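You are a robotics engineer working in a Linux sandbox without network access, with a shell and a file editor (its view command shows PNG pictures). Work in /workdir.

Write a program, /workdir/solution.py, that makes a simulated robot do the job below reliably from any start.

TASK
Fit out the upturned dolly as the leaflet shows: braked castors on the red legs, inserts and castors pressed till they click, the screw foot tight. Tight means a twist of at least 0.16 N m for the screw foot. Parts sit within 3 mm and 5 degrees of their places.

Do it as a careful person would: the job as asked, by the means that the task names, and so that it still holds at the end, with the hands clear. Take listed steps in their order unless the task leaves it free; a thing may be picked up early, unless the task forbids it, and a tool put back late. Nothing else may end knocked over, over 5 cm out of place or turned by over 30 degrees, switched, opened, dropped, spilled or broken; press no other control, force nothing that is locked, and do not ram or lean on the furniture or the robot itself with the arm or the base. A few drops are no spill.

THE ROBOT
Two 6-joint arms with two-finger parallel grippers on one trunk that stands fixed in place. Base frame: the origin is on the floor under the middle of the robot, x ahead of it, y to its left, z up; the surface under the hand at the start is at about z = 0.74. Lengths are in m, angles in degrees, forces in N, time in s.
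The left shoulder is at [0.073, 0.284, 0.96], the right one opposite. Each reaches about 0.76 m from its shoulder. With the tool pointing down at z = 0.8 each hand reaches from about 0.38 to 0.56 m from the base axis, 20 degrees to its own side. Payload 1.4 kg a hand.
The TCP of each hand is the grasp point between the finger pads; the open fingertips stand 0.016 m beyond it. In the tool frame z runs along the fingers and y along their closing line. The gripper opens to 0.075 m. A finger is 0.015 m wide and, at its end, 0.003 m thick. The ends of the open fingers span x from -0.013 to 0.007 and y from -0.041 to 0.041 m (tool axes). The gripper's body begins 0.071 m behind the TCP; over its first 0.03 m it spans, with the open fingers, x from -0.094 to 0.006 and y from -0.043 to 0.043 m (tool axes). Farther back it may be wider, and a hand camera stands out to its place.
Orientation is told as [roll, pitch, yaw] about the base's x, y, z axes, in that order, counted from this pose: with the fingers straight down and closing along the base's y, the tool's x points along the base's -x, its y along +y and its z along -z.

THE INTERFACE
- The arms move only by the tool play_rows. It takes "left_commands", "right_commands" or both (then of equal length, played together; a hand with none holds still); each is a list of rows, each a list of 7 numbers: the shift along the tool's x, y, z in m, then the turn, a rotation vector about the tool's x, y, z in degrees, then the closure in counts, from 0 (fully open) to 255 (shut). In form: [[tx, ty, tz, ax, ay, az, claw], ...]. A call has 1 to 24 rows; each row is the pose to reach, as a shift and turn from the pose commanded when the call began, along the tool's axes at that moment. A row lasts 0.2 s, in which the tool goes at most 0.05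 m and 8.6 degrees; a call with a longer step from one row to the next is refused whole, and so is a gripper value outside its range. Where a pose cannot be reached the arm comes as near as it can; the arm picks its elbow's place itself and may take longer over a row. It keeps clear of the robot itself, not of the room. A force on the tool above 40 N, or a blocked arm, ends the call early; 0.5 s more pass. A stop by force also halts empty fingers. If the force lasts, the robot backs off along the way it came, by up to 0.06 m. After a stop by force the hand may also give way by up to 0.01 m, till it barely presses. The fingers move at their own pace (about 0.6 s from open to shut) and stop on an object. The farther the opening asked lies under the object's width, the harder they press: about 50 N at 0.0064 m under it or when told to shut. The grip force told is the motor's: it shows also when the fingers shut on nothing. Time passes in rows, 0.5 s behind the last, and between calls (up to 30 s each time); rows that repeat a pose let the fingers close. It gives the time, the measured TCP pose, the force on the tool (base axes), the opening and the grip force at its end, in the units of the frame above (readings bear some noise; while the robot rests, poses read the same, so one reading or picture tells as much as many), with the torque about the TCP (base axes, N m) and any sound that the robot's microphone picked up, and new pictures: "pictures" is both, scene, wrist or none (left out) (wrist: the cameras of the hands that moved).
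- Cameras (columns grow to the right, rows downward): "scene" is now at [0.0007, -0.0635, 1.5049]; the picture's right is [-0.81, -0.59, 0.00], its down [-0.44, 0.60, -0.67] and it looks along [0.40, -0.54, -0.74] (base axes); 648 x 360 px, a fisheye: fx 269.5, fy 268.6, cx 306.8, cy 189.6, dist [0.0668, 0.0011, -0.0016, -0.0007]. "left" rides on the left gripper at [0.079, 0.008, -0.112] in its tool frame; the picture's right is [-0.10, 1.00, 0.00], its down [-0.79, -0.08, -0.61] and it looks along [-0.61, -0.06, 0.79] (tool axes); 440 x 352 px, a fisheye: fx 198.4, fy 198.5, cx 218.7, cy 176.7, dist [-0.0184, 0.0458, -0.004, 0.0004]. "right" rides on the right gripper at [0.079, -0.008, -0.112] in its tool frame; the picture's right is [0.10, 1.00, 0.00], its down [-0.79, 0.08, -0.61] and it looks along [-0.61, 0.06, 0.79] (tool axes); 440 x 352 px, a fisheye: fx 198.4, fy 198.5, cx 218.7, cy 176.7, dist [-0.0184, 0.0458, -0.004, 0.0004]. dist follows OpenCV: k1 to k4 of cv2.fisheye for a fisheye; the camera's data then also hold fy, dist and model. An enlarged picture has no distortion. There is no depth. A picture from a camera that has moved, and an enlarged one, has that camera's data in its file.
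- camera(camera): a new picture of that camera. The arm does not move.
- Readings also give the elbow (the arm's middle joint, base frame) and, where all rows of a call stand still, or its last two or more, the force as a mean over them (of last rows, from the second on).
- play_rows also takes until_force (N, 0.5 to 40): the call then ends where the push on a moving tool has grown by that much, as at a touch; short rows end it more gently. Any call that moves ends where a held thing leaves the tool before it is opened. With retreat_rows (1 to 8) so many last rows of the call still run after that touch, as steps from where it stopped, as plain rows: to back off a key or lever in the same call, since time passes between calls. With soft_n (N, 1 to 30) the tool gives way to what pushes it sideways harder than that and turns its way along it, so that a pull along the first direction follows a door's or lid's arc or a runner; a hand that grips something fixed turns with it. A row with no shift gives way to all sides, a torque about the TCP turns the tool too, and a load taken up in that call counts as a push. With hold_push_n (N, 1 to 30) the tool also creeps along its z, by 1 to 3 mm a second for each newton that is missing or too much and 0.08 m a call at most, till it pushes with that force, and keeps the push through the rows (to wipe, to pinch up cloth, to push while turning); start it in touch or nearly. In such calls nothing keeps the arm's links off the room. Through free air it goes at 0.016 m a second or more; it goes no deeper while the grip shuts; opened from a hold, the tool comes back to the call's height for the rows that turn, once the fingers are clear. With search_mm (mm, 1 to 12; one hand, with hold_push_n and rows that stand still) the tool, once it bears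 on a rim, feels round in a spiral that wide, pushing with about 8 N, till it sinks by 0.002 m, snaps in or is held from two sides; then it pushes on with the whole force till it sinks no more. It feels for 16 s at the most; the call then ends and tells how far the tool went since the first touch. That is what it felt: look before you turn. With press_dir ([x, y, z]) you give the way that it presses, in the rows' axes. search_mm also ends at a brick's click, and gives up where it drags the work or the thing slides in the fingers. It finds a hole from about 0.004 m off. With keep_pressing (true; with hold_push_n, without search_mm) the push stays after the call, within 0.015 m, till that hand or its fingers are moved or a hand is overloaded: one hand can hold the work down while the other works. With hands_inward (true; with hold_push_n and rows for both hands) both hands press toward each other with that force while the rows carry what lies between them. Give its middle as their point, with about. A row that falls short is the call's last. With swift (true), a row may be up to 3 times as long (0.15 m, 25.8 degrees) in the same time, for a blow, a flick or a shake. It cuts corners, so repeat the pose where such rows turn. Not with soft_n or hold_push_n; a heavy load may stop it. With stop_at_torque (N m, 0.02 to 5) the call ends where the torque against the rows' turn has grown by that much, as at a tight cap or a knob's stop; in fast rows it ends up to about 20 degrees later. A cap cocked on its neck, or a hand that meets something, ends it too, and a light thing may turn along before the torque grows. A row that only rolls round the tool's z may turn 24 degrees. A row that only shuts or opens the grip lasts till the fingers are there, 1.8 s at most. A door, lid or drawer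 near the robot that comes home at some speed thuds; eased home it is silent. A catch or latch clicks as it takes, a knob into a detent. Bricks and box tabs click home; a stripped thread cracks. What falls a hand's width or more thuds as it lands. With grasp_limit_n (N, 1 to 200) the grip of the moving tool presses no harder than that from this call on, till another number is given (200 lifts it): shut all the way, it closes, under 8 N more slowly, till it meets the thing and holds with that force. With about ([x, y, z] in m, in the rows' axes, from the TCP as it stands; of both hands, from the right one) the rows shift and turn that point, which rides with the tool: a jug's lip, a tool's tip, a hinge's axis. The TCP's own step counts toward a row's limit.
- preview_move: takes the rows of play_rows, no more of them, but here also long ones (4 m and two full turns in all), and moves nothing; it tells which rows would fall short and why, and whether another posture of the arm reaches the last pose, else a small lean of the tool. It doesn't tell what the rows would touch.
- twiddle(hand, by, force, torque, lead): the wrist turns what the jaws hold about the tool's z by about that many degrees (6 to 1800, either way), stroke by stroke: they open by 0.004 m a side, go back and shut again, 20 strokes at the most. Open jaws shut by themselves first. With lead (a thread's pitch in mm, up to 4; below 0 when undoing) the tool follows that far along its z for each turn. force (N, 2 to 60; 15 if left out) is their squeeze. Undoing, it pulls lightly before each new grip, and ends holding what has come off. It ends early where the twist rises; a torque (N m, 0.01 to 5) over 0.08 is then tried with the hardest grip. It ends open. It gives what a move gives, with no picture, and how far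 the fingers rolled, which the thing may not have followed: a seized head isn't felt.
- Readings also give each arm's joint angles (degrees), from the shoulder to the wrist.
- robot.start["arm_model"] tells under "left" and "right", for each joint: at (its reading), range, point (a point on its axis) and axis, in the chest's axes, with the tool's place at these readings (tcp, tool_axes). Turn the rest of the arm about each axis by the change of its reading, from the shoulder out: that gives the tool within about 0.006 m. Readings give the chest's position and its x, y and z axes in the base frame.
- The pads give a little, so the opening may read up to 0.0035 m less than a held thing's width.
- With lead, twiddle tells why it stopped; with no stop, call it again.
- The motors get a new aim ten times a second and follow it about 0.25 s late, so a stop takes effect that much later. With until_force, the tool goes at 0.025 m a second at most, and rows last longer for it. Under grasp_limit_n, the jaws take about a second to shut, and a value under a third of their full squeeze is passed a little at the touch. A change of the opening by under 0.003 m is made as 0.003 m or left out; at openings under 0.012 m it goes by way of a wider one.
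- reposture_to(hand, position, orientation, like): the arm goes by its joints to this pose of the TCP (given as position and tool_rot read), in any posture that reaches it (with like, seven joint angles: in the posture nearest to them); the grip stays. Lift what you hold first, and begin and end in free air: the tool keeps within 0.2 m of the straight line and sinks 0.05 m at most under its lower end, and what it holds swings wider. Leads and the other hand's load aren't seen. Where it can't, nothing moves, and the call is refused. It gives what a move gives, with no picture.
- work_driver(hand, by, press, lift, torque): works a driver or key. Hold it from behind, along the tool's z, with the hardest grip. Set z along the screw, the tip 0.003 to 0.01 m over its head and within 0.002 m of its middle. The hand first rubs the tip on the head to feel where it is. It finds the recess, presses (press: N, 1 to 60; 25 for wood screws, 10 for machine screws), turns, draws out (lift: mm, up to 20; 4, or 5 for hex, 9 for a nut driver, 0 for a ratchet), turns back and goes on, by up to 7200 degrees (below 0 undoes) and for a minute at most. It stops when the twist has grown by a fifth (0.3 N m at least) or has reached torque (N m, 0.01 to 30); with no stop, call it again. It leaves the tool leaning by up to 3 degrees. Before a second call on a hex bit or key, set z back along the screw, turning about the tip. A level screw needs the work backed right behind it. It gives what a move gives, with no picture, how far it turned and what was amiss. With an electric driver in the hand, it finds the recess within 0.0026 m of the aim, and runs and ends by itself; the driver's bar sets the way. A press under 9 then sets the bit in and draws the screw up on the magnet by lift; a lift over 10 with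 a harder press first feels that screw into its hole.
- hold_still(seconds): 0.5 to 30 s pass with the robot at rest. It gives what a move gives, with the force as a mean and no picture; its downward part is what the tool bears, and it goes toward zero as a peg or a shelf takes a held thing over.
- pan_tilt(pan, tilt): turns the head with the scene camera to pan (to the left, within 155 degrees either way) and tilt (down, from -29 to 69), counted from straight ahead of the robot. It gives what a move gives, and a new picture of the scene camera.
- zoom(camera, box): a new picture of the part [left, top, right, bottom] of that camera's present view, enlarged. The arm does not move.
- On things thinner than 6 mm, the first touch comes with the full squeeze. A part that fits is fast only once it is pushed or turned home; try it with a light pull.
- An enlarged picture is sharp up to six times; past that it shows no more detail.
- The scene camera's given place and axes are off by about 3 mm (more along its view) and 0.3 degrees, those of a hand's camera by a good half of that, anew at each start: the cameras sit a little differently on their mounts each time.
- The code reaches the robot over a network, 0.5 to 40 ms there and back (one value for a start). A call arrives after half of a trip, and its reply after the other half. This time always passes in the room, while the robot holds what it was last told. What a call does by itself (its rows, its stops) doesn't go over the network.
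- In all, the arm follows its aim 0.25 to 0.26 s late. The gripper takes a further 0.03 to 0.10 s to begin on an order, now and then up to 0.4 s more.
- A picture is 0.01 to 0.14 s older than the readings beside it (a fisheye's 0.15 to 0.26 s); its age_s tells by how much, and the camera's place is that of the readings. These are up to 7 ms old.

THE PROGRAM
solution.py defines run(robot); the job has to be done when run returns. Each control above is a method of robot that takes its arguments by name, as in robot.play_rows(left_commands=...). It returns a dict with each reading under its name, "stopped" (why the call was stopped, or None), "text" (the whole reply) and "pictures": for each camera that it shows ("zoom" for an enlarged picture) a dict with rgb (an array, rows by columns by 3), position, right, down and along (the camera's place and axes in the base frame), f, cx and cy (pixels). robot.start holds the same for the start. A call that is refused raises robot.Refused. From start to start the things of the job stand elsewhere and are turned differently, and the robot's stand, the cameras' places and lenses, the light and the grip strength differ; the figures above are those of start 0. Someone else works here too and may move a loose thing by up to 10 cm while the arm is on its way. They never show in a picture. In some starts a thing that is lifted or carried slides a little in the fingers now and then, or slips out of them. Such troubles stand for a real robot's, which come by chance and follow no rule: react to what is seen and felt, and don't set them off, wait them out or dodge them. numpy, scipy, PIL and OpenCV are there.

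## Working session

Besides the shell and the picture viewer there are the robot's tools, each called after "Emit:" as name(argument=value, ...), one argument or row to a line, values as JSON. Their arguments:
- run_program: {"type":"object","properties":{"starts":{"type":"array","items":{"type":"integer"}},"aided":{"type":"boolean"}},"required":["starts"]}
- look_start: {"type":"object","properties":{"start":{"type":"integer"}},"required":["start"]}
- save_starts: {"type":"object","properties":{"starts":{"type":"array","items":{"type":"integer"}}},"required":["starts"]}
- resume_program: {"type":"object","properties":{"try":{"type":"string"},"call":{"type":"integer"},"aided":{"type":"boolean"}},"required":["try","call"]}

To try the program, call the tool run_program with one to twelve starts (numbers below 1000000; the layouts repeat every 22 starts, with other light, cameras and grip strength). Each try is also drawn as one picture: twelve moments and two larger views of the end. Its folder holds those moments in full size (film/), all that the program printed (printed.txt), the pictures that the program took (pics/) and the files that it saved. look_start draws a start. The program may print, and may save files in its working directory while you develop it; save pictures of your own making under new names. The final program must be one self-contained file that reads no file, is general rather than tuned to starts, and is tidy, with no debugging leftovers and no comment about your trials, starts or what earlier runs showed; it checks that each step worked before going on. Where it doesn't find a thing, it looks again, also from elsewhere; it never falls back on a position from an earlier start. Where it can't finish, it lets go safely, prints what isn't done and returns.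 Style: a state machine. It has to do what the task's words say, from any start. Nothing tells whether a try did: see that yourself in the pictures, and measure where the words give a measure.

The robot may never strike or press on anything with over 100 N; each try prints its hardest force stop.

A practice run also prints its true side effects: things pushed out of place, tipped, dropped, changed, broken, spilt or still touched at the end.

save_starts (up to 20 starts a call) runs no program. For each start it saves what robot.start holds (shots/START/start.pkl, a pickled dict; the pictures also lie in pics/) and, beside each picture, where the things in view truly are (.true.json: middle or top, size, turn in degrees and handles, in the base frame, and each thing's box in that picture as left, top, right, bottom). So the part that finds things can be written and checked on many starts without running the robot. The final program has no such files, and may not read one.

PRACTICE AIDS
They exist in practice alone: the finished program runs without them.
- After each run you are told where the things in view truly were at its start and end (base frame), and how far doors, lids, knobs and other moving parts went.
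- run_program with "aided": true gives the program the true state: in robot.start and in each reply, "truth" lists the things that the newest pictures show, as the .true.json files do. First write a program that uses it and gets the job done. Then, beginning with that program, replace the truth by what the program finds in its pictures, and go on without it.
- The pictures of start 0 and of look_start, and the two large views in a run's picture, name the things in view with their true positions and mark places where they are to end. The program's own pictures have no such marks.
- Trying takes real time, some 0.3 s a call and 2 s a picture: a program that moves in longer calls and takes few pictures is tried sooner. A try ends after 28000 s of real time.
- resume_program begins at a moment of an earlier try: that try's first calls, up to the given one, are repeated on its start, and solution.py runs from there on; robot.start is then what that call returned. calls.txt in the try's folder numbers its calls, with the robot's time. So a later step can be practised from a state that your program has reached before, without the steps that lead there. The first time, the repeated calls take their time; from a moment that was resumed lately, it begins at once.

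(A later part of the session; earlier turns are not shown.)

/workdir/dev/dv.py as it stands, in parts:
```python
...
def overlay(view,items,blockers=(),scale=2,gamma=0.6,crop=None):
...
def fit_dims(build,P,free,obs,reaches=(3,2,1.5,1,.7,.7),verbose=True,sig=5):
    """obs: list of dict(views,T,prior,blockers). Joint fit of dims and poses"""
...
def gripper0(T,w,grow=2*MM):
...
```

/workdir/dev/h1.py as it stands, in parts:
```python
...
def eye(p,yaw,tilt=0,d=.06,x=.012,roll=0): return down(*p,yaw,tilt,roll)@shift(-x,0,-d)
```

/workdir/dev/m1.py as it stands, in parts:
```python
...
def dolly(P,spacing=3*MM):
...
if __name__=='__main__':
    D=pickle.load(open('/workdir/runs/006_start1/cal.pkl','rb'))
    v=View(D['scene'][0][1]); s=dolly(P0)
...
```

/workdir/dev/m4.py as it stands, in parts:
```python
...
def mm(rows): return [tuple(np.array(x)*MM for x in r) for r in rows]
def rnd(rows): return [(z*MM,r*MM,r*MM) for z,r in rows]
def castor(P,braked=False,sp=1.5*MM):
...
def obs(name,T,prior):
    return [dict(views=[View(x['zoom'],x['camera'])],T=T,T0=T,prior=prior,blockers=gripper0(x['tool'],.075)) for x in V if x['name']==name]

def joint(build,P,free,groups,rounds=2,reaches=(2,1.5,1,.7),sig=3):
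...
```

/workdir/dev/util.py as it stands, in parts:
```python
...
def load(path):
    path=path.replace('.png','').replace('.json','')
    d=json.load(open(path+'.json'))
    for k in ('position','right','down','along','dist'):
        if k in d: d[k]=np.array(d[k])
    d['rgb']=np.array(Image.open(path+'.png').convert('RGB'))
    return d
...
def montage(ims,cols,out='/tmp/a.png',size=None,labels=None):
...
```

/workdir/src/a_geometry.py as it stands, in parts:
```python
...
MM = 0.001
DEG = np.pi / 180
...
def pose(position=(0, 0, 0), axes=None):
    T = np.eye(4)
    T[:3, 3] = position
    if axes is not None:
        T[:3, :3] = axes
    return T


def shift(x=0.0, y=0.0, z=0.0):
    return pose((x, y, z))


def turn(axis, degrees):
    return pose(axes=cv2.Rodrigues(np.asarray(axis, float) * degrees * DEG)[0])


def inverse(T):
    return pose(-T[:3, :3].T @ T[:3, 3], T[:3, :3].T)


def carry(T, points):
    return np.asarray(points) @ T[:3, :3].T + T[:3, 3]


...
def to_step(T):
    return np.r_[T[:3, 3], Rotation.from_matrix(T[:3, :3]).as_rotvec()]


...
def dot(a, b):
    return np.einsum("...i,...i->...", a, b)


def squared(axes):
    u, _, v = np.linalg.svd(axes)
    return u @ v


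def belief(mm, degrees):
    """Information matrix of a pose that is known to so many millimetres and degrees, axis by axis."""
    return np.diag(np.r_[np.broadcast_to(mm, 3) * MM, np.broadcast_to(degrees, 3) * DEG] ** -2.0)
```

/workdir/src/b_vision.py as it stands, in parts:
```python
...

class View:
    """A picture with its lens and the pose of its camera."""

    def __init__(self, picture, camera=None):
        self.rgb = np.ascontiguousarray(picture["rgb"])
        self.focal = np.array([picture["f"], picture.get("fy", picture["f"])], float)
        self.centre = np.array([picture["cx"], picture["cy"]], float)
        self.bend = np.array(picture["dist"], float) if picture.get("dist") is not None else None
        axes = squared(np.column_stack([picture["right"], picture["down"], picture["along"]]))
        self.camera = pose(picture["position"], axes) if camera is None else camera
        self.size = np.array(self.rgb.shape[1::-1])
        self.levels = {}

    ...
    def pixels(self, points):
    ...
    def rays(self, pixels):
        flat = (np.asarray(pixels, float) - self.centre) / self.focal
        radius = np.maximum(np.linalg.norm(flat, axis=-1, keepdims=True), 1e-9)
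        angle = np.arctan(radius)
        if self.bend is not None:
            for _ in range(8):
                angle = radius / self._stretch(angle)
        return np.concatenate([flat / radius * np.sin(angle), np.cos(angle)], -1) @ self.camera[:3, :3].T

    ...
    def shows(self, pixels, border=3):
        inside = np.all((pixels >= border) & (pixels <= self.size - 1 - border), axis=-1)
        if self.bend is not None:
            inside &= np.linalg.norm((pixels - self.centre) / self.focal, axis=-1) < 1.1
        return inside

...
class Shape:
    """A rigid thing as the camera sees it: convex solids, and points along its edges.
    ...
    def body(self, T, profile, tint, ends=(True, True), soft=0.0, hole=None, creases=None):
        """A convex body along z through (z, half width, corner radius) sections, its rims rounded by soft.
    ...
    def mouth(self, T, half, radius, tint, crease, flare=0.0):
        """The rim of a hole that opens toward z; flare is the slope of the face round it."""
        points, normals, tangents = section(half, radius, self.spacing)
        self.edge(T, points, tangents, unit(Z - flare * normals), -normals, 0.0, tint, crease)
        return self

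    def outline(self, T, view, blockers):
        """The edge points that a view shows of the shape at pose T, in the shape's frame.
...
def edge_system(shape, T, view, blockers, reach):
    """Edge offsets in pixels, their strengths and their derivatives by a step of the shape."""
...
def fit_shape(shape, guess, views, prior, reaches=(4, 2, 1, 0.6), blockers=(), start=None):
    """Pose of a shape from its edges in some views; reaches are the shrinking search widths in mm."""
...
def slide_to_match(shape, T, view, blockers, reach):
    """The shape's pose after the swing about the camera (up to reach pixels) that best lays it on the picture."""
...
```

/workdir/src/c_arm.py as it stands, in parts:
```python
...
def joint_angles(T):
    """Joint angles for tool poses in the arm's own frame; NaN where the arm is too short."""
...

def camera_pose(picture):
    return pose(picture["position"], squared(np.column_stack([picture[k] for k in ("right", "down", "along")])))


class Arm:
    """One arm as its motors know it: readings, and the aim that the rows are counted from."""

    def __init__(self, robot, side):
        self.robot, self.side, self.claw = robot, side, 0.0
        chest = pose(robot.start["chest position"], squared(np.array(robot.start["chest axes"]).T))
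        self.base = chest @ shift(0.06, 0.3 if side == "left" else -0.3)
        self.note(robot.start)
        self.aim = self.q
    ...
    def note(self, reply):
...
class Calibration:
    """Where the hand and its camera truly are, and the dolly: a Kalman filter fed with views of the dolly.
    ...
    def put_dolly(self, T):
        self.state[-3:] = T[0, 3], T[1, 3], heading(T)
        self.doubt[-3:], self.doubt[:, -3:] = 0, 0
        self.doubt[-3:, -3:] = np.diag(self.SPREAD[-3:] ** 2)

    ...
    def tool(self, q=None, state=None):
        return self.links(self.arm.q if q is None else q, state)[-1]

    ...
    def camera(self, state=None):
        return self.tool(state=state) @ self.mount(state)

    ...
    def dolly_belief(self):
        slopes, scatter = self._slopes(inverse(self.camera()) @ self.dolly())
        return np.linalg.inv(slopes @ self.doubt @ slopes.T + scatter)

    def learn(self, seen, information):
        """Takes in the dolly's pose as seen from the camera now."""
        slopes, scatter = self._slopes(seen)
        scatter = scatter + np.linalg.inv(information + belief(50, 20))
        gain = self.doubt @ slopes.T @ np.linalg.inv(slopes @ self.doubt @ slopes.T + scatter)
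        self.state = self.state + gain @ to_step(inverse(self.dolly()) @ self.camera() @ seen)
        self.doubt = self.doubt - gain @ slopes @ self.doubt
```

View /tmp/a.png

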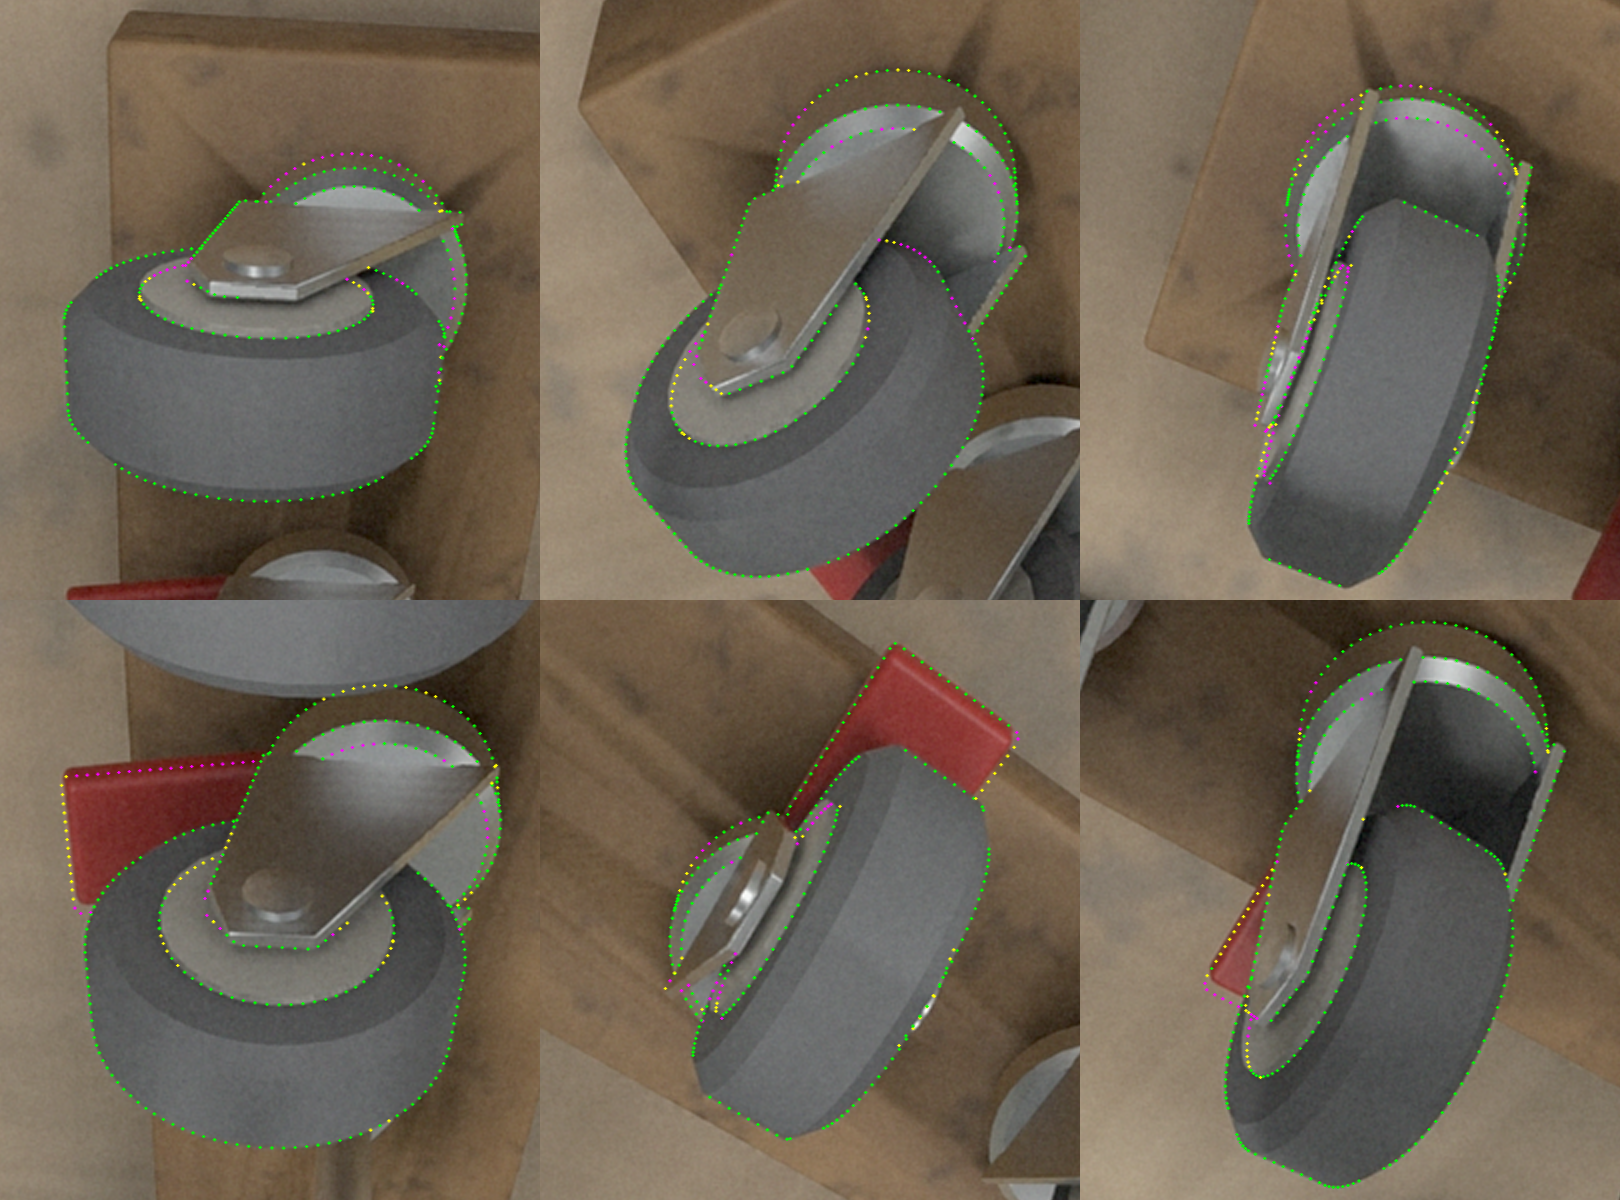

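View /tmp/b.png

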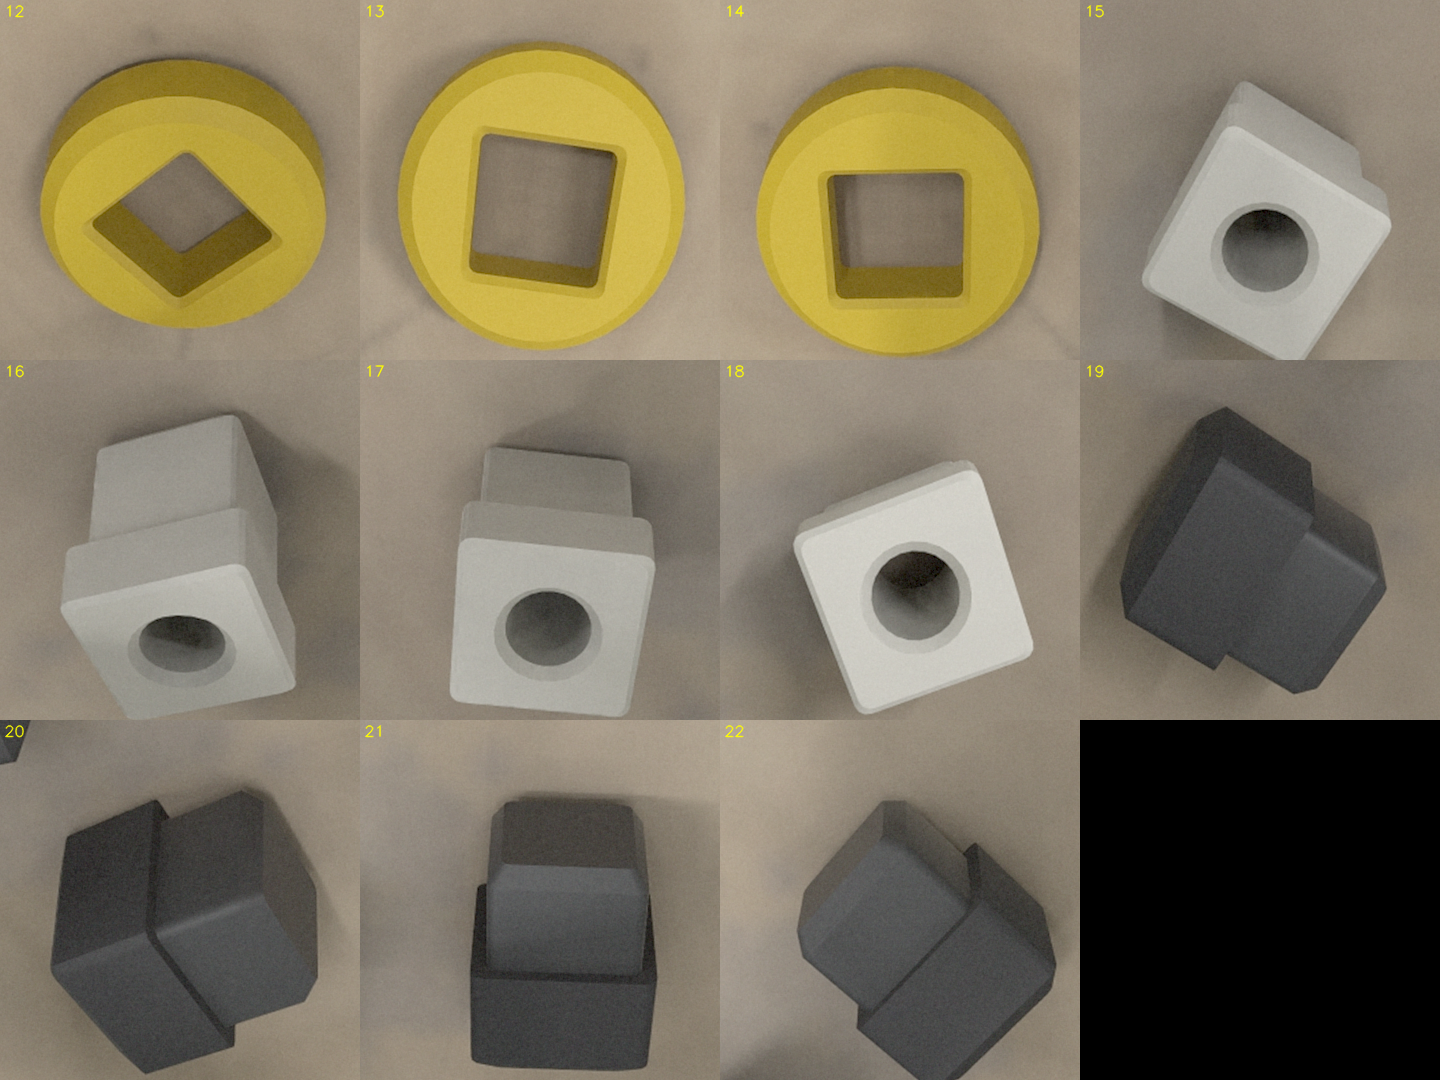

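```bash
cd /workdir/dev; cat > m6.py <<'E'
from m4 import *
def insert(P,sp=1*MM):
    s=Shape(sp); p=P
    s.body(I,mm([(-32+p['hh'],p['pw']-p['cw'],p['pr']),(-32+p['hh']+p['cl'],p['pw'],p['pr']),(0,p['pw'],p['pr'])]),'white',ends=(True,False))
    s.body(I,mm([(0,p['w'],p['r']),(p['hh']-p['tc'],p['w'],p['r']),(p['hh'],p['w']-p['tc'],p['r'])]),'white',hole=rnd([(-1,6.5),(13,6.5)]))
    s.mouth(shift(z=(p['hh']-p['hd'])*MM),p['hr']*MM,p['hr']*MM,'light','light',flare=1)
    return s
def buffer(P,sp=1*MM):
    s=Shape(sp); p=P
    s.body(I,mm([(-p['pl'],p['pw']-p['cw'],p['pr']),(-p['pl']+p['cl'],p['pw'],p['pr']),(0,p['pw'],p['pr'])]),'black',ends=(True,False))
    s.body(I,mm([(0,p['w'],p['r']),(p['hh']-p['tl'],p['w'],p['r']),(p['hh'],p['w']-p['tw'],p['r'])]),'black')
    return s
def ring(P,sp=1.5*MM):
    s=Shape(sp); p=P; R=p['R']
    s.body(I,rnd([(0,R-p['d']),(p['c'],R),(16-p['c'],R),(16,R-p['d'])]),'yellow',hole=mm([(-1,p['h']+.7,1),(17,p['h']+.7,1)]),creases={2:'light'})
    s.mouth(shift(z=(16-p['hd'])*MM),p['h']*MM,p['hr']*MM,'yellow','light',flare=1)
    s.mouth(shift(z=p['hd']*MM)@turn(X,180),p['h']*MM,p['hr']*MM,'yellow','light',flare=1)
    return s
def foot(P,sp=1.5*MM):
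    s=Shape(sp); p=P
    s.body(I,rnd([(-18,4),(-16,5),(0,5)]),'steel',ends=(True,False))
    s.body(I,rnd([(0,p['nr']),(p['nh'],p['nr'])]),'steel',creases={1:'light'})
    s.body(I,rnd([(p['nh'],p['sr']),(p['k0'],p['sr'])]),'steel',ends=(False,False))
    s.body(I,rnd([(p['k0'],p['R']),(p['k1']-p['kc'],p['R']),(p['k1'],p['R']-p['kc'])]),'black')
    return s
if __name__=='__main__':
  ims=[]
  for build,P,free,name,T in (
    (insert,dict(hh=12,w=12.5,pw=10.3,cw=1.2,cl=2.5,pr=1,r=1.5,tc=.7,hd=1.5,hr=5.2),'hh w pw cw cl r tc hd hr','insert',shift(.294,-.626,.76)@turn(Z,-125)),
    (buffer,dict(hh=14,pl=16,w=12.5,pw=10.3,cw=1.5,cl=3,pr=1,r=1.5,tl=2,tw=2),'hh pl w pw cw cl pr r tl tw','buffer',shift(.301,-.751,.7525)@turn(Z,83)@turn(Y,-90)@shift(z=.001)),
    (ring,dict(R=28,c=2.5,d=2.5,h=13,hd=1.5,hr=2),'c d h hd hr','ring',shift(.317,.023,.74)@turn(Z,-83)),
    (foot,dict(nr=8.5,nh=6,sr=5,k0=50,k1=68,kc=1.5,R=20.2),'nr nh sr k0 k1 kc R','foot',shift(.4205,-.115,.77))):
    O=obs(name,T,belief(1,[.2,.2,.5] if name!='buffer' else [.5,.2,.2]))
    for o in O: o['T']=slide_to_match(build(P),T,o['views'][0],o['blockers'],30)
    P=joint(build,P,free.split(),[O],sig=1.5,reaches=(2,1.5,1,.7,.5)) if name!='buffer' else fit_dims(build,P,free.split(),O,(2,1.5,1,.7,.5,.5),sig=1.5)
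    ims+=[overlay(o['views'][0],[(build(P),o['T'])],o['blockers'],scale=1.2,gamma=.6,crop=(50,80,390,420)) for o in O][:3]
  montage(ims,4)
E
rm -f /tmp/a.png; python m6.py 2>&1 | grep -v '^sd'
```

```text
[-0.74  0.74  0.87  0.05 -0.23 -0.02] 0.99 [ 0.2945 -0.6262  0.76  ] -125.0
[ 0.41  0.4   1.6  -0.05 -0.09 -0.01] 0.99 [ 0.2945 -0.6262  0.76  ] -125.0
[ 2.86  0.13  0.73 -0.05 -0.07 -0.04] 0.99 [ 0.2945 -0.6262  0.76  ] -125.0
[-2.52 -1.27  0.66  0.02 -0.1   0.07] 0.93 [ 0.2945 -0.6262  0.76  ] -125.0
{'hh': 10.77, 'w': 12.53, 'pw': 10.34, 'cw': 1.14, 'cl': 1.86, 'pr': 1.0, 'r': 1.91, 'tc': 0.96, 'hd': 1.69, 'hr': 5.71}
2 share 0.82 hh=15.14 pl=15.30 w=12.41 pw=10.54 cw=2.00 cl=5.30 pr=1.96 r=1.43 tl=2.40 tw=2.42
1.5 share 0.83 hh=15.73 pl=14.78 w=12.39 pw=10.66 cw=2.08 cl=5.82 pr=2.55 r=1.40 tl=2.47 tw=2.62
1 share 0.87 hh=16.03 pl=14.42 w=12.39 pw=10.64 cw=1.99 cl=5.52 pr=2.51 r=1.38 tl=2.45 tw=2.61
0.7 share 0.93 hh=16.18 pl=14.24 w=12.39 pw=10.60 cw=1.95 cl=5.11 pr=2.34 r=1.35 tl=2.44 tw=2.60
0.5 share 0.94 hh=16.25 pl=14.16 w=12.40 pw=10.56 cw=1.87 cl=4.69 pr=2.26 r=1.45 tl=2.48 tw=2.68
0.5 share 0.93 hh=16.27 pl=14.14 w=12.42 pw=10.53 cw=1.83 cl=4.31 pr=2.18 r=1.53 tl=2.51 tw=2.74
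[ 0.2  -1.82  2.3   0.07  0.23 -0.02] 0.99 [0.3181 0.0227 0.74  ] -82.6
[-0.71 -0.56  1.75  0.    0.15  0.07] 0.96 [0.3181 0.0227 0.74  ] -82.6
[ 0.5   2.38  1.8   0.03  0.15 -0.05] 0.98 [0.3181 0.0227 0.74  ] -82.6
{'R': 28.0, 'c': 3.04, 'd': 2.88, 'h': 13.15, 'hd': 1.65, 'hr': 2.23}
[ 1.83 -0.26  0.96 -0.11  0.17  0.  ] 0.61 [ 0.4213 -0.1162  0.77  ] -0.0
[-0.78  0.03 -0.1   0.08  0.01 -0.  ] 0.55 [ 0.4213 -0.1162  0.77  ] -0.0
[-1.05  0.23  0.25 -0.01  0.04  0.  ] 0.55 [ 0.4213 -0.1162  0.77  ] -0.0
{'nr': 8.17, 'nh': 8.18, 'sr': 4.97, 'k0': 54.35, 'k1': 67.7, 'kc': 1.34, 'R': 20.56}
```

View /tmp/a.png

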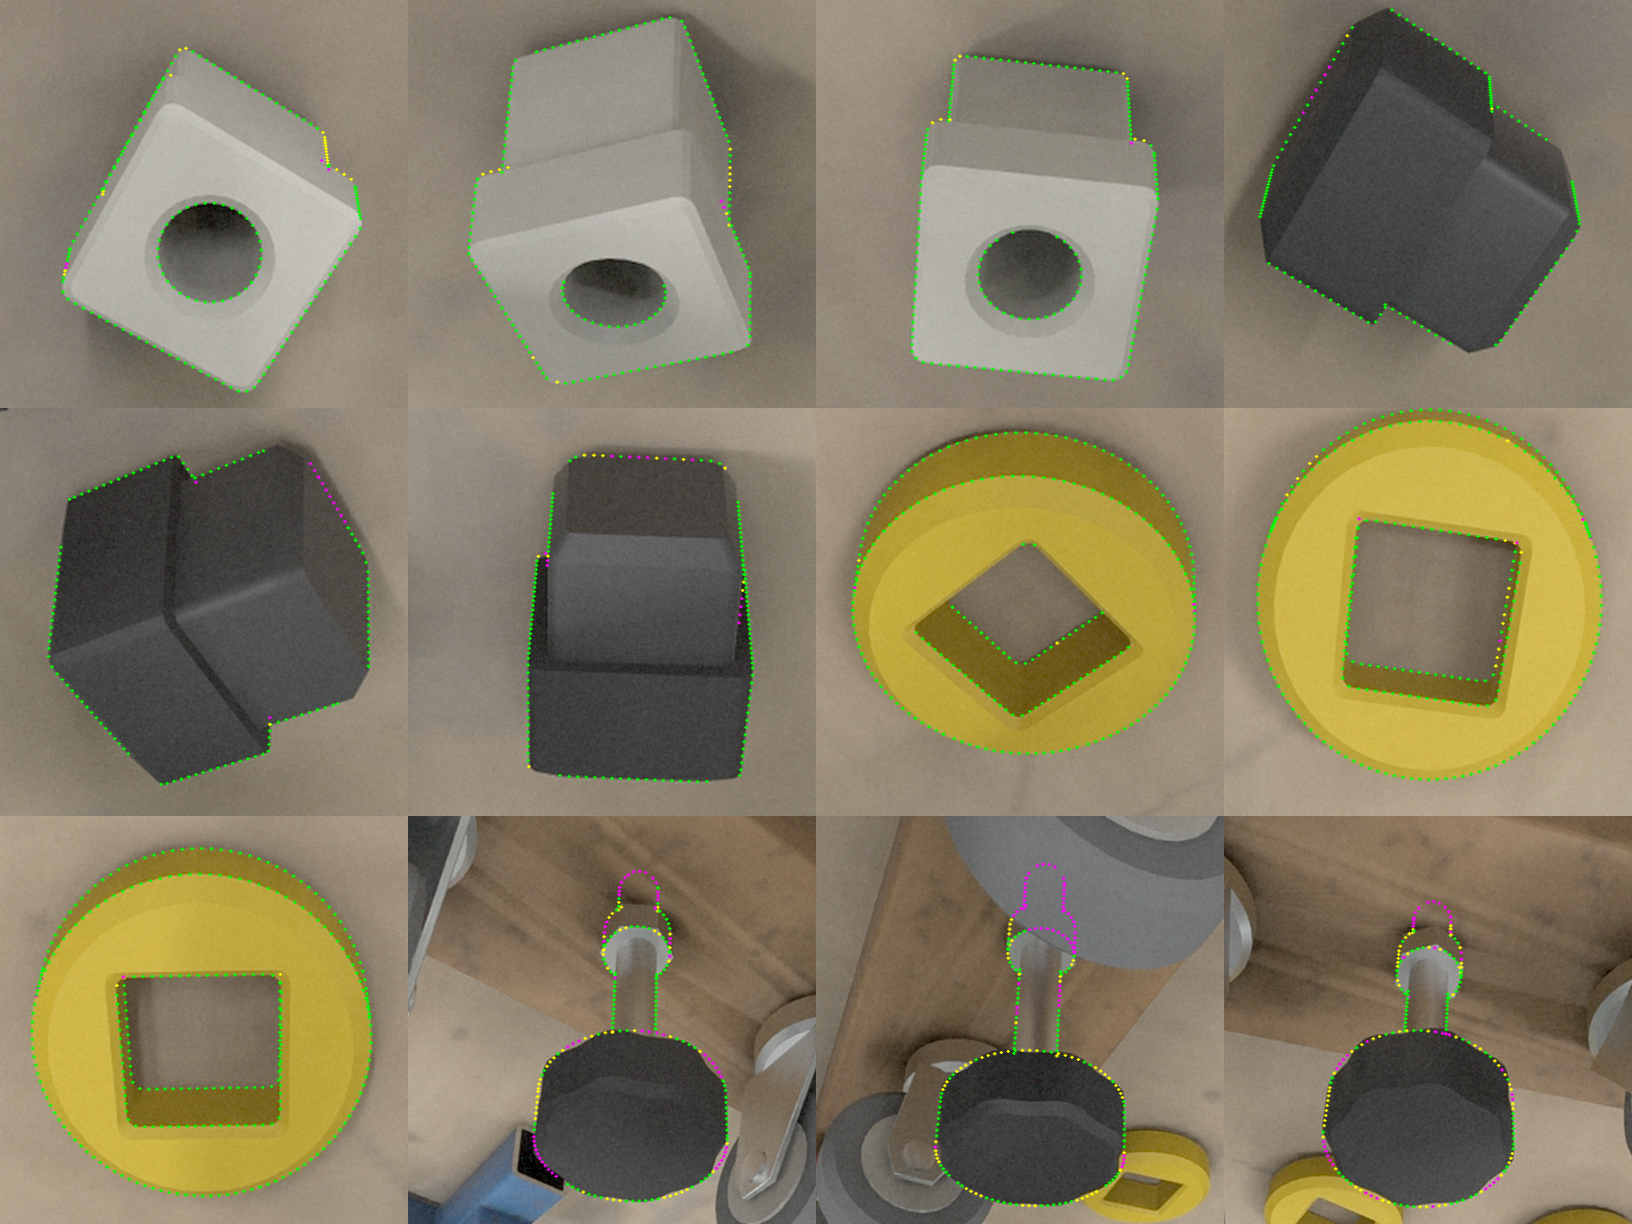

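```bash
cd /workdir/dev; cat > m7.py <<'E'
from m6 import *
import m1
PI=dict(hh=11,w=12.5,pw=10.3,cw=1.2,cl=2,pr=1,r=1.9,tc=1,hd=1.7,hr=5.7)
PB=dict(hh=16,pl=14,w=12.45,pw=10.4,cw=1.8,cl=4,pr=2,r=1.5,tl=2.5,tw=2.6)
PR=dict(R=28,c=3,d=3,h=13.15,hd=1.6,hr=2.2)
PC.update(ph=10,pc=2,pd=2,wx=14.3,wz=42,ww=9,tw=6,cr=3,hr=15.2,hw=9.3,a=-16,b=17,az=11,c=9.5,d=5,dz=49.2,fo=13,fi=11.3,bx=45.5,bz=17,ba=13,bw=10.5)
if __name__=='__main__':
  U=np.r_[[1e3]*3,[1/DEG]*3]
  M={'insert':(insert(PI),shift(.2945,-.6262,.761)@turn(Z,-125)),'buffer':(buffer(PB),shift(.301,-.751,.7525)@turn(Z,83)@turn(Y,-90)@shift(z=-.001)),'ring':(ring(PR),shift(.317,.023,.74)@turn(Z,-82.6)),'castor':(castor(PC),shift(.2971,-.1205,.77)@turn(Z,-87.2))}
  DS=m1.dolly({**m1.P0,'r':3.5})
  for x in V:
    if x['name'] not in M: continue
    s,T=M[x['name']]; bl=gripper0(x['tool'],.075); out=[]
    for k in('zoom','raw'):
        v=View(x[k],x['camera']); f=fit_shape(s,T,[v],belief(4,.3),(3,2,1,.7),bl,start=slide_to_match(s,T,v,bl,30 if k=='zoom' else 6))
        out.append((x['tool'][:3,:3].T@(f.T[:3,3]-T[:3,3])*1e3).round(1))
    g=shift(.371,-.39,.74)@turn(Z,-90.2); f=fit_shape(DS,g,[v],belief(3,.5),(4,3,1.5,1),bl)
    print(x['name'],*out,'dolly',f.found,round(f.share,2),(to_step(inverse(x['tool'])@f.T@inverse(g)@x['tool'])*U).round(2),np.abs(View(x['zoom']).camera-View(x['raw']).camera).max().round(5))
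E
python m7.py
```

```text
castor [-0.3  1.4 -0.9] [ 0.2  1.  -0.2] dolly 586 0.86 [ 0.25 -2.65  3.81  0.   -0.35 -0.52] 0.0
castor [-0.5  0.5 -0.4] [-0.2  0.   0.1] dolly 495 0.78 [-0.04 -2.66  3.72 -0.16 -0.26 -0.61] 0.00038
castor [ 0.5  0.3 -0.7] [ 0.5 -0.2  0.6] dolly 146 0.67 [ 1.81 -0.48 -0.46 -0.2  -0.18 -0.08] 0.0
castor [-0.5  1.1 -0.4] [-0.2  0.9  0.7] dolly 35 0.7 [ 0.37  1.03  0.58 -0.04 -0.02 -0.11] 0.0
castor [-2.2  1.  -0.1] [-2.4  0.9  1.1] dolly 130 0.87 [-1.56 -0.56 -0.02 -0.04 -0.05  0.02] 0.0
ring [ 0.   0.  -2.7] [-1.1 -0.6  2.8] dolly 0 0.0 [ 0.  0.  0.  0. -0. -0.] 5e-05
ring [-0.2 -0.5 -1.7] [-1.  -1.   2.3] dolly 0 0.0 [-0.  0.  0.  0.  0. -0.] 0.0
ring [-3.8 -0.5 -1.1] [-4.  -1.2  1.7] dolly 317 0.72 [-3.94 -1.07  0.76  0.06  0.18  0.46] 0.0
insert [-0.9  0.4  0.1] [-1.7  0.1  3.2] dolly 511 0.78 [-0.38  1.02  0.21  0.16 -0.11 -0.21] 9e-05
insert [-0.5 -0.2 -0.6] [-0.3 -0.7  0.2] dolly 233 0.8 [ 1.   -0.04 -1.74  0.19 -0.19 -0.35] 0.0
insert [-2.6  0.1  0.6] [-3.  -0.4  2.4] dolly 70 0.67 [-1.6  -0.53  0.03  0.27 -0.31  0.08] 0.0
insert [-1.6  2.2 -0.2] [-3.5  2.1  4.7] dolly 252 0.73 [-0.82  0.92 -1.16  0.16  0.14 -0.45] 5e-05
buffer [ 0.2 -1.1 -1.4] [-0.3 -1.7  1.1] dolly 399 0.7 [-0.76  1.55  1.67  0.09 -0.24 -0.14] 5e-05
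buffer [-0.3  0.5 -1.7] [-0.7  0.   0.8] dolly 66 0.73 [ 1.33  1.46 -0.08 -0.07 -0.05 -0.09] 0.00011
buffer [-1.8  2.6 -0.2] [-2.   2.2  1.4] dolly 0 0.0 [-0.  0.  0.  0. -0.  0.] 3e-05
buffer [-2.6  2.9 -0.8] [-3.   2.4  1. ] dolly 7 0.44 [-2.34  0.36  0.97  0.03  0.05  0.05] 7e-05
```

```bash
cd /workdir/dev; cat > z1.py <<'E'
from dv import *
for st in (1,3,8):
    D=pickle.load(open(f'/workdir/runs/006_start{st}/cal.pkl','rb')); P=[];S=[]
    for x in D['data'][::2]:
        r,z=View(x['pics'][0]),View(x['pics'][1]); z.camera=r.camera
        g=np.stack(np.meshgrid(np.arange(440.),np.arange(352.)),-1); u=z.pixels(r.camera[:3,3]+r.rays(g))
        w=cv2.remap(cv2.GaussianBlur(z.rgb,(0,0),1.2),u[...,0].astype('f4'),u[...,1].astype('f4'),cv2.INTER_LINEAR)
        a,b=[cv2.cvtColor(i,cv2.COLOR_RGB2GRAY) for i in (cv2.GaussianBlur(r.rgb,(0,0),.5),w)]
        ok=cv2.erode(z.shows(u).astype('u1'),np.ones((21,21)))
        p=cv2.goodFeaturesToTrack(a,80,.08,8,mask=ok)
        n=lambda i:np.clip(128+3*(cv2.GaussianBlur(i.astype('f4'),(0,0),.8)-cv2.GaussianBlur(i.astype('f4'),(0,0),3)),0,255).astype('u1')
        q,s,e=cv2.calcOpticalFlowPyrLK(n(a),n(b),p,None,winSize=(13,13),maxLevel=0)
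        P.append(p[:,0]); S.append((p-q)[:,0])
    P=np.vstack(P)-r.centre; S=np.vstack(S); k=np.abs(S).max(1)<1.5; P,S=P[k],S[k]
    print(st,r.focal,r.centre,r.bend,z.focal,z.centre,len(P))
    for y0 in (-160,-110,-60,-10):
        print('  ',*[np.median(S[(np.abs(P[:,0]-x0)<35)&(np.abs(P[:,1]-y0)<25)],0).round(2) for x0 in(-70,0,70)])
print({k:v for k,v in x['pics'][1].items() if k!='rgb'}); print({k:v for k,v in x['pics'][0].items() if k!='rgb'})
E
python z1.py
```

```text
1 [198.4 198.5] [218.7 176.7] [-0.0184  0.0458 -0.004   0.0004] [265.2 265.2] [216.6 369.4] 512
   [-0.24 -0.17] [-0.34 -0.29] [-0.21 -0.29]
   [-0.27 -0.26] [-0.29 -0.31] [-0.24 -0.36]
   [-0.34 -0.34] [-0.38 -0.39] [-0.31 -0.36]
   [-0.36 -0.34] [-0.38 -0.35] [-0.29 -0.4 ]
3 [198.4 198.5] [218.7 176.7] [-0.0184  0.0458 -0.004   0.0004] [265.2 265.2] [216.6 369.4] 591
   [-0.27 -0.2 ] [-0.31 -0.15] [-0.22 -0.26]
   [-0.31 -0.31] [-0.4  -0.34] [-0.31 -0.36]
   [-0.29 -0.29] [-0.28 -0.41] [-0.28 -0.36]
   [-0.37 -0.29] [-0.37 -0.3 ] [-0.26 -0.37]
8 [198.4 198.5] [218.7 176.7] [-0.0184  0.0458 -0.004   0.0004] [265.2 265.2] [216.6 369.4] 638
   [-0.26 -0.27] [-0.3 -0.2] [-0.29 -0.23]
   [-0.32 -0.3 ] [-0.34 -0.19] [-0.31 -0.32]
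   [-0.35 -0.32] [-0.31 -0.38] [-0.27 -0.36]
   [-0.38 -0.34] [-0.36 -0.34] [-0.31 -0.38]
{'position': array([ 0.4025, -0.616 ,  0.9888]), 'right': array([-0.936 ,  0.3518, -0.0013]), 'down': array([0.2207, 0.59  , 0.7767]), 'along': array([ 0.2741,  0.7267, -0.6299]), 'f': 265.2, 'cx': 216.6, 'cy': 369.4, 'age_s': 0.192}
{'position': array([ 0.4025, -0.616 ,  0.9887]), 'right': array([-0.936 ,  0.3518, -0.0013]), 'down': array([0.2207, 0.59  , 0.7767]), 'along': array([ 0.274 ,  0.7267, -0.6299]), 'f': 198.4, 'cx': 218.7, 'cy': 176.7, 'fy': 198.5, 'dist': array([-0.0184,  0.0458, -0.004 ,  0.0004]), 'model': 'fisheye', 'age_s': 0.216}
```

```bash
cd /workdir; python - <<'E'
p='/workdir/src/b_vision.py'; s=open(p).read()
s=s.replace('''        axes = squared(np.column_stack([picture["right"], picture["down"], picture["along"]]))
        self.camera = pose(picture["position"], axes) if camera is None else camera
''','''        if self.bend is not None:
            self.centre -= FISHEYE_SHIFT
        self.camera = camera_pose(picture) if camera is None else camera
''')
s=s.replace('''class View:''','''FISHEYE_SHIFT = 0.33    # pixels by which a fisheye picture lies off its enlargements


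def camera_pose(picture):
    return pose(picture["position"], squared(np.column_stack([picture[k] for k in ("right", "down", "along")])))


class View:''')
open(p,'w').write(s)
p='/workdir/src/c_arm.py'; s=open(p).read()
a=s.index('def camera_pose'); b=s.index('class Arm:')
open(p,'w').write(s[:a]+s[b:])
E
cd dev; cat > m8.py <<'E'
from m7 import *
U=np.r_[[1e3]*3,[1/DEG]*3]
DS=m1.dolly({**m1.P0,'r':3.5})
class Rb: pass
D=pickle.load(open(f'/workdir/runs/006_start1/cal.pkl','rb')); rb=Rb(); rb.start=D['start']
arm=Arm(rb,'right'); cal=Calibration(arm); cal.put_dolly(shift(.371,-.39,.74)@turn(Z,-90.2))
for n,x in enumerate(D['data']):
    arm.note(x['r']); v=View(x['pics'][0],cal.camera()); bl=gripper0(cal.tool(),.075); g=cal.dolly()
    f=fit_shape(DS,g,[v],cal.dolly_belief()/9,(6,4,2,1,1) if n<3 else (3,1.5,1),bl,start=slide_to_match(DS,g,v,bl,16) if n<3 else g)
    cal.learn(inverse(v.camera)@f.T,f.information)
print(cal.state[:12].round(2),(cal.state[12:18]*U).round(2),(cal.state[18:24]*U).round(2),cal.state[24:])
M={'insert':(insert(PI),shift(.2945,-.6262,.761)@turn(Z,-125)),'buffer':(buffer(PB),shift(.301,-.751,.7525)@turn(Z,83)@turn(Y,-90)@shift(z=-.001)),'ring':(ring(PR),shift(.317,.023,.74)@turn(Z,-82.6)),'castor':(castor(PC),shift(.2971,-.1205,.77)@turn(Z,-87.2))}
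for x in V:
    if x['name'] not in M: continue
    arm.q=joint_angles(inverse(arm.base)@camera_pose(x['raw'])@inverse(arm.mount)); tool=cal.tool()
    s,T=M[x['name']]; bl=gripper0(tool,.075)
    v=View(x['zoom'],cal.camera()); f=fit_shape(s,T,[v],belief(4,.3),(3,2,1,.7),bl,start=slide_to_match(s,T,v,bl,30))
    out=((f.T[:3,3]-T[:3,3])*1e3).round(1)
    g=cal.dolly(); f=fit_shape(DS,g,[View(x['raw'],cal.camera())],belief(3,.5),(4,3,1.5,1),bl)
    print(x['name'],arm.q.round(),out,'dolly',f.found,(to_step(inverse(tool)@f.T@inverse(g)@tool)*U).round(2))
E
python m8.py
```

```text
[-0.12 -0.49  0.01 -1.08  0.26 -0.83  0.05  0.06  0.11  0.8   1.04  0.8 ] [-0.01  0.03 -0.33 -0.03 -0.44 -0.  ] [ 0.57  1.15  0.38 -0.1   0.02 -0.01] [  0.3717  -0.3918 -90.2699]
castor [ 30.  19. 106.  56.  -0.  31.] [1.4 0.5 0.4] dolly 591 [-0.   -1.14  4.07  0.14 -0.27 -0.2 ]
castor [ 41.   6. 122.  47.  19.  71.] [ 2.2 -0.3  0.1] dolly 502 [-0.15 -1.48  3.22 -0.15 -0.3  -0.38]
castor [ 37.   9. 117.  45.  -4. -21.] [ 1.5 -1.4  0.1] dolly 147 [ 0.52 -0.59 -0.13 -0.17 -0.04  0.2 ]
castor [ 44.  15. 111.  54.  -1. -54.] [ 1.3 -1.2  0. ] dolly 37 [ 0.22  1.15  0.84 -0.04  0.   -0.11]
castor [ 25.   8. 120.  53.  -0.  96.] [ 3.3 -1.3  0.1] dolly 138 [ 0.3   0.47  0.36 -0.15 -0.36  0.25]
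ring [ 52.  16. 115.  25.   0.   3.] [ 1.5 -1.7  0.6] dolly 0 [ 0. -0.  0.  0.  0. -0.]
ring [ 57.  44.  69.  68.  -0. -42.] [ 2.4 -2.   0.1] dolly 0 [0. 0. 0. 0. 0. 0.]
ring [51. 34. 85. 56.  7. 52.] [ 4.7 -1.9  0.1] dolly 316 [-3.41 -0.11  2.14  0.27  0.13  0.62]
insert [-49.  45.  79.  57.   0. -38.] [ 0.4 -2.  -0.8] dolly 510 [ 0.17  0.54  0.91 -0.05 -0.05  0.1 ]
insert [-53.  24. 116.  16.   3.   7.] [ 0.6 -2.7 -0. ] dolly 234 [ 0.29 -0.08 -1.02  0.04 -0.19  0.01]
insert [-56.  36.  92.  48.   9.  69.] [-0.6 -3.7 -1. ] dolly 70 [-0.94  0.3   0.64  0.25 -0.31  0.14]
insert [-42.  43.  86.  55.  10. -70.] [ 0.1 -0.4 -0.4] dolly 231 [ 0.04  0.15 -0.48 -0.04  0.11 -0.12]
buffer [-55.  71.  31.  78.   1. -74.] [-1.  -2.6 -0.1] dolly 381 [ 0.07  2.29  2.91 -0.07 -0.26  0.14]
buffer [-64.  46.  79.  32. -10. -21.] [-0.4 -1.4  0.3] dolly 67 [-0.43  1.36  0.52 -0.12 -0.04 -0.16]
buffer [-63.  66.  39.  67.   6.  38.] [ 1.9 -2.6 -0.6] dolly 0 [ 0. -0.  0. -0.  0.  0.]
buffer [-68.  68.  36.  76.  -0.  83.] [-0.1 -3.9 -0.3] dolly 7 [ 0.04  1.11  1.26  0.04  0.06 -0.06]
```

```bash
cd /workdir/dev; cat > m9.py <<'E'
from m7 import *
U=np.r_[[1e3]*3,[1/DEG]*3]
class Rb: pass
def views(st):
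    D=pickle.load(open(f'/workdir/runs/006_start{st}/cal.pkl','rb')); rb=Rb(); rb.start=D['start']
    arm=Arm(rb,'right'); cal=Calibration(arm); cal.put_dolly(shift(.371,-.39,.74)@turn(Z,-90.2)); O=[]
    for n,x in enumerate(D['data']):
        arm.note(x['r']); v=View(x['pics'][0],cal.camera()); bl=gripper0(cal.tool(),.075); g=cal.dolly()
        f=fit_shape(DS,g,[v],cal.dolly_belief()/9,(6,4,2,1,1) if n<3 else (3,1.5,1),bl,start=slide_to_match(DS,g,v,bl,16) if n<3 else g)
        cal.learn(inverse(v.camera)@f.T,f.information); O.append([v,f.T,bl,View(x['pics'][1],v.camera)])
    return O
DS=m1.dolly({**m1.P0,'r':3.5})
if __name__=='__main__':
 for st in (1,3,8):
  O=views(st)
  for which,names in ((0,'f'),(0,'f k1'),(0,'f k1 cx cy a'),(3,'f'),(3,'f cx cy')):
    names=names.split(); lens=np.zeros(len(names))
    base=[(o[which].focal.copy(),o[which].centre.copy(),None if which else o[which].bend.copy()) for o in O]
    def setl(v,b,l):
        d=dict(zip(names,l)); v.focal=b[0]*(1+d.get('f',0)/100)*(1+d.get('a',0)/100,1); v.centre=b[1]+(d.get('cx',0),d.get('cy',0))
        if b[2] is not None: v.bend=b[2]+(d.get('k1',0)/100,0,0,0)
    Ts=[o[1] for o in O]
    for it in range(3):
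        H=np.eye(len(names))*1e-2; g=np.zeros(len(names)); sh=[]
        for i,(o,b) in enumerate(zip(O,base)):
            v=o[which]; setl(v,b,lens); f=fit_shape(DS,Ts[i],[v],belief(10,3),(1.5,1),o[2]); Ts[i]=T=f.T; sh.append(f.error)
            pts,pix,nrm,keys=DS.outline(T,v,o[2]); off,stn,sl,sc=edge_system(DS,T,v,o[2],1); cols=[]
            for k in range(len(names)):
                setl(v,b,lens+np.eye(len(names))[k]*.01); cols.append(dot(v.pixels(carry(T,pts))-pix,nrm)/.01)
            J=np.c_[sl,np.array(cols).T]; w=stn/(1+(off/.7)**2)**2/(8*.1); A=J.T@(J*w[:,None]); r=J.T@(w*off); A[:6,:6]+=belief(10,3)
            K=np.linalg.solve(A[:6,:6],A[:6,6:]); H+=A[6:,6:]-A[6:,:6]@K; g+=r[6:]-K.T@r[:6]; setl(v,b,lens*0)
        lens+=np.linalg.solve(H,g)
    print(st,which,dict(zip(names,lens.round(2).tolist())),np.sqrt(np.diag(np.linalg.inv(H))).round(2),np.mean(sh).round(3))
E
python m9.py; python - <<'E'
import pickle
for s in range(0,20,3):
    st=pickle.load(open(f'/workdir/shots/{s}/start.pkl','rb'))
    print(s,[(st['pictures'][c]['f'],st['pictures'][c]['cx'],st['pictures'][c]['dist'][0]) for c in('right','scene')])
E
```

```text
1 0 {'f': -0.76} [0.1] 0.513
1 0 {'f': -0.75, 'k1': -0.02} [0.1  0.05] 0.513
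1 0 {'f': -1.52, 'k1': 0.21, 'cx': 1.0, 'cy': -0.55, 'a': 0.51} [0.13 0.05 0.34 0.41 0.04] 0.501
1 3 {'f': -0.11} [0.05] 0.244
1 3 {'f': -0.41, 'cx': -0.07, 'cy': -1.01} [0.07 0.1  0.18] 0.243
3 0 {'f': -0.76} [0.1] 0.487
3 0 {'f': -0.75, 'k1': -0.02} [0.1  0.05] 0.487
3 0 {'f': -1.51, 'k1': 0.2, 'cx': 1.0, 'cy': -0.51, 'a': 0.5} [0.13 0.05 0.34 0.42 0.04] 0.479
3 3 {'f': -0.07} [0.05] 0.235
3 3 {'f': -0.34, 'cx': -0.02, 'cy': -0.92} [0.07 0.1  0.18] 0.233
8 0 {'f': -0.64} [0.1] 0.476
8 0 {'f': -0.63, 'k1': -0.04} [0.1  0.05] 0.476
8 0 {'f': -1.37, 'k1': 0.18, 'cx': 0.99, 'cy': -0.34, 'a': 0.5} [0.13 0.05 0.34 0.41 0.04] 0.472
8 3 {'f': -0.06} [0.05] 0.229
8 3 {'f': -0.32, 'cx': -0.05, 'cy': -0.88} [0.07 0.1  0.18] 0.228
0 [(198.4, 218.7, np.float64(-0.0184)), (269.5, 306.8, np.float64(0.0668))]
3 [(198.4, 218.7, np.float64(-0.0184)), (269.5, 306.8, np.float64(0.0668))]
6 [(198.4, 218.7, np.float64(-0.0184)), (269.5, 306.8, np.float64(0.0668))]
9 [(198.4, 218.7, np.float64(-0.0184)), (269.5, 306.8, np.float64(0.0668))]
12 [(198.4, 218.7, np.float64(-0.0184)), (269.5, 306.8, np.float64(0.0668))]
15 [(198.4, 218.7, np.float64(-0.0184)), (269.5, 306.8, np.float64(0.0668))]
18 [(198.4, 218.7, np.float64(-0.0184)), (269.5, 306.8, np.float64(0.0668))]
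```

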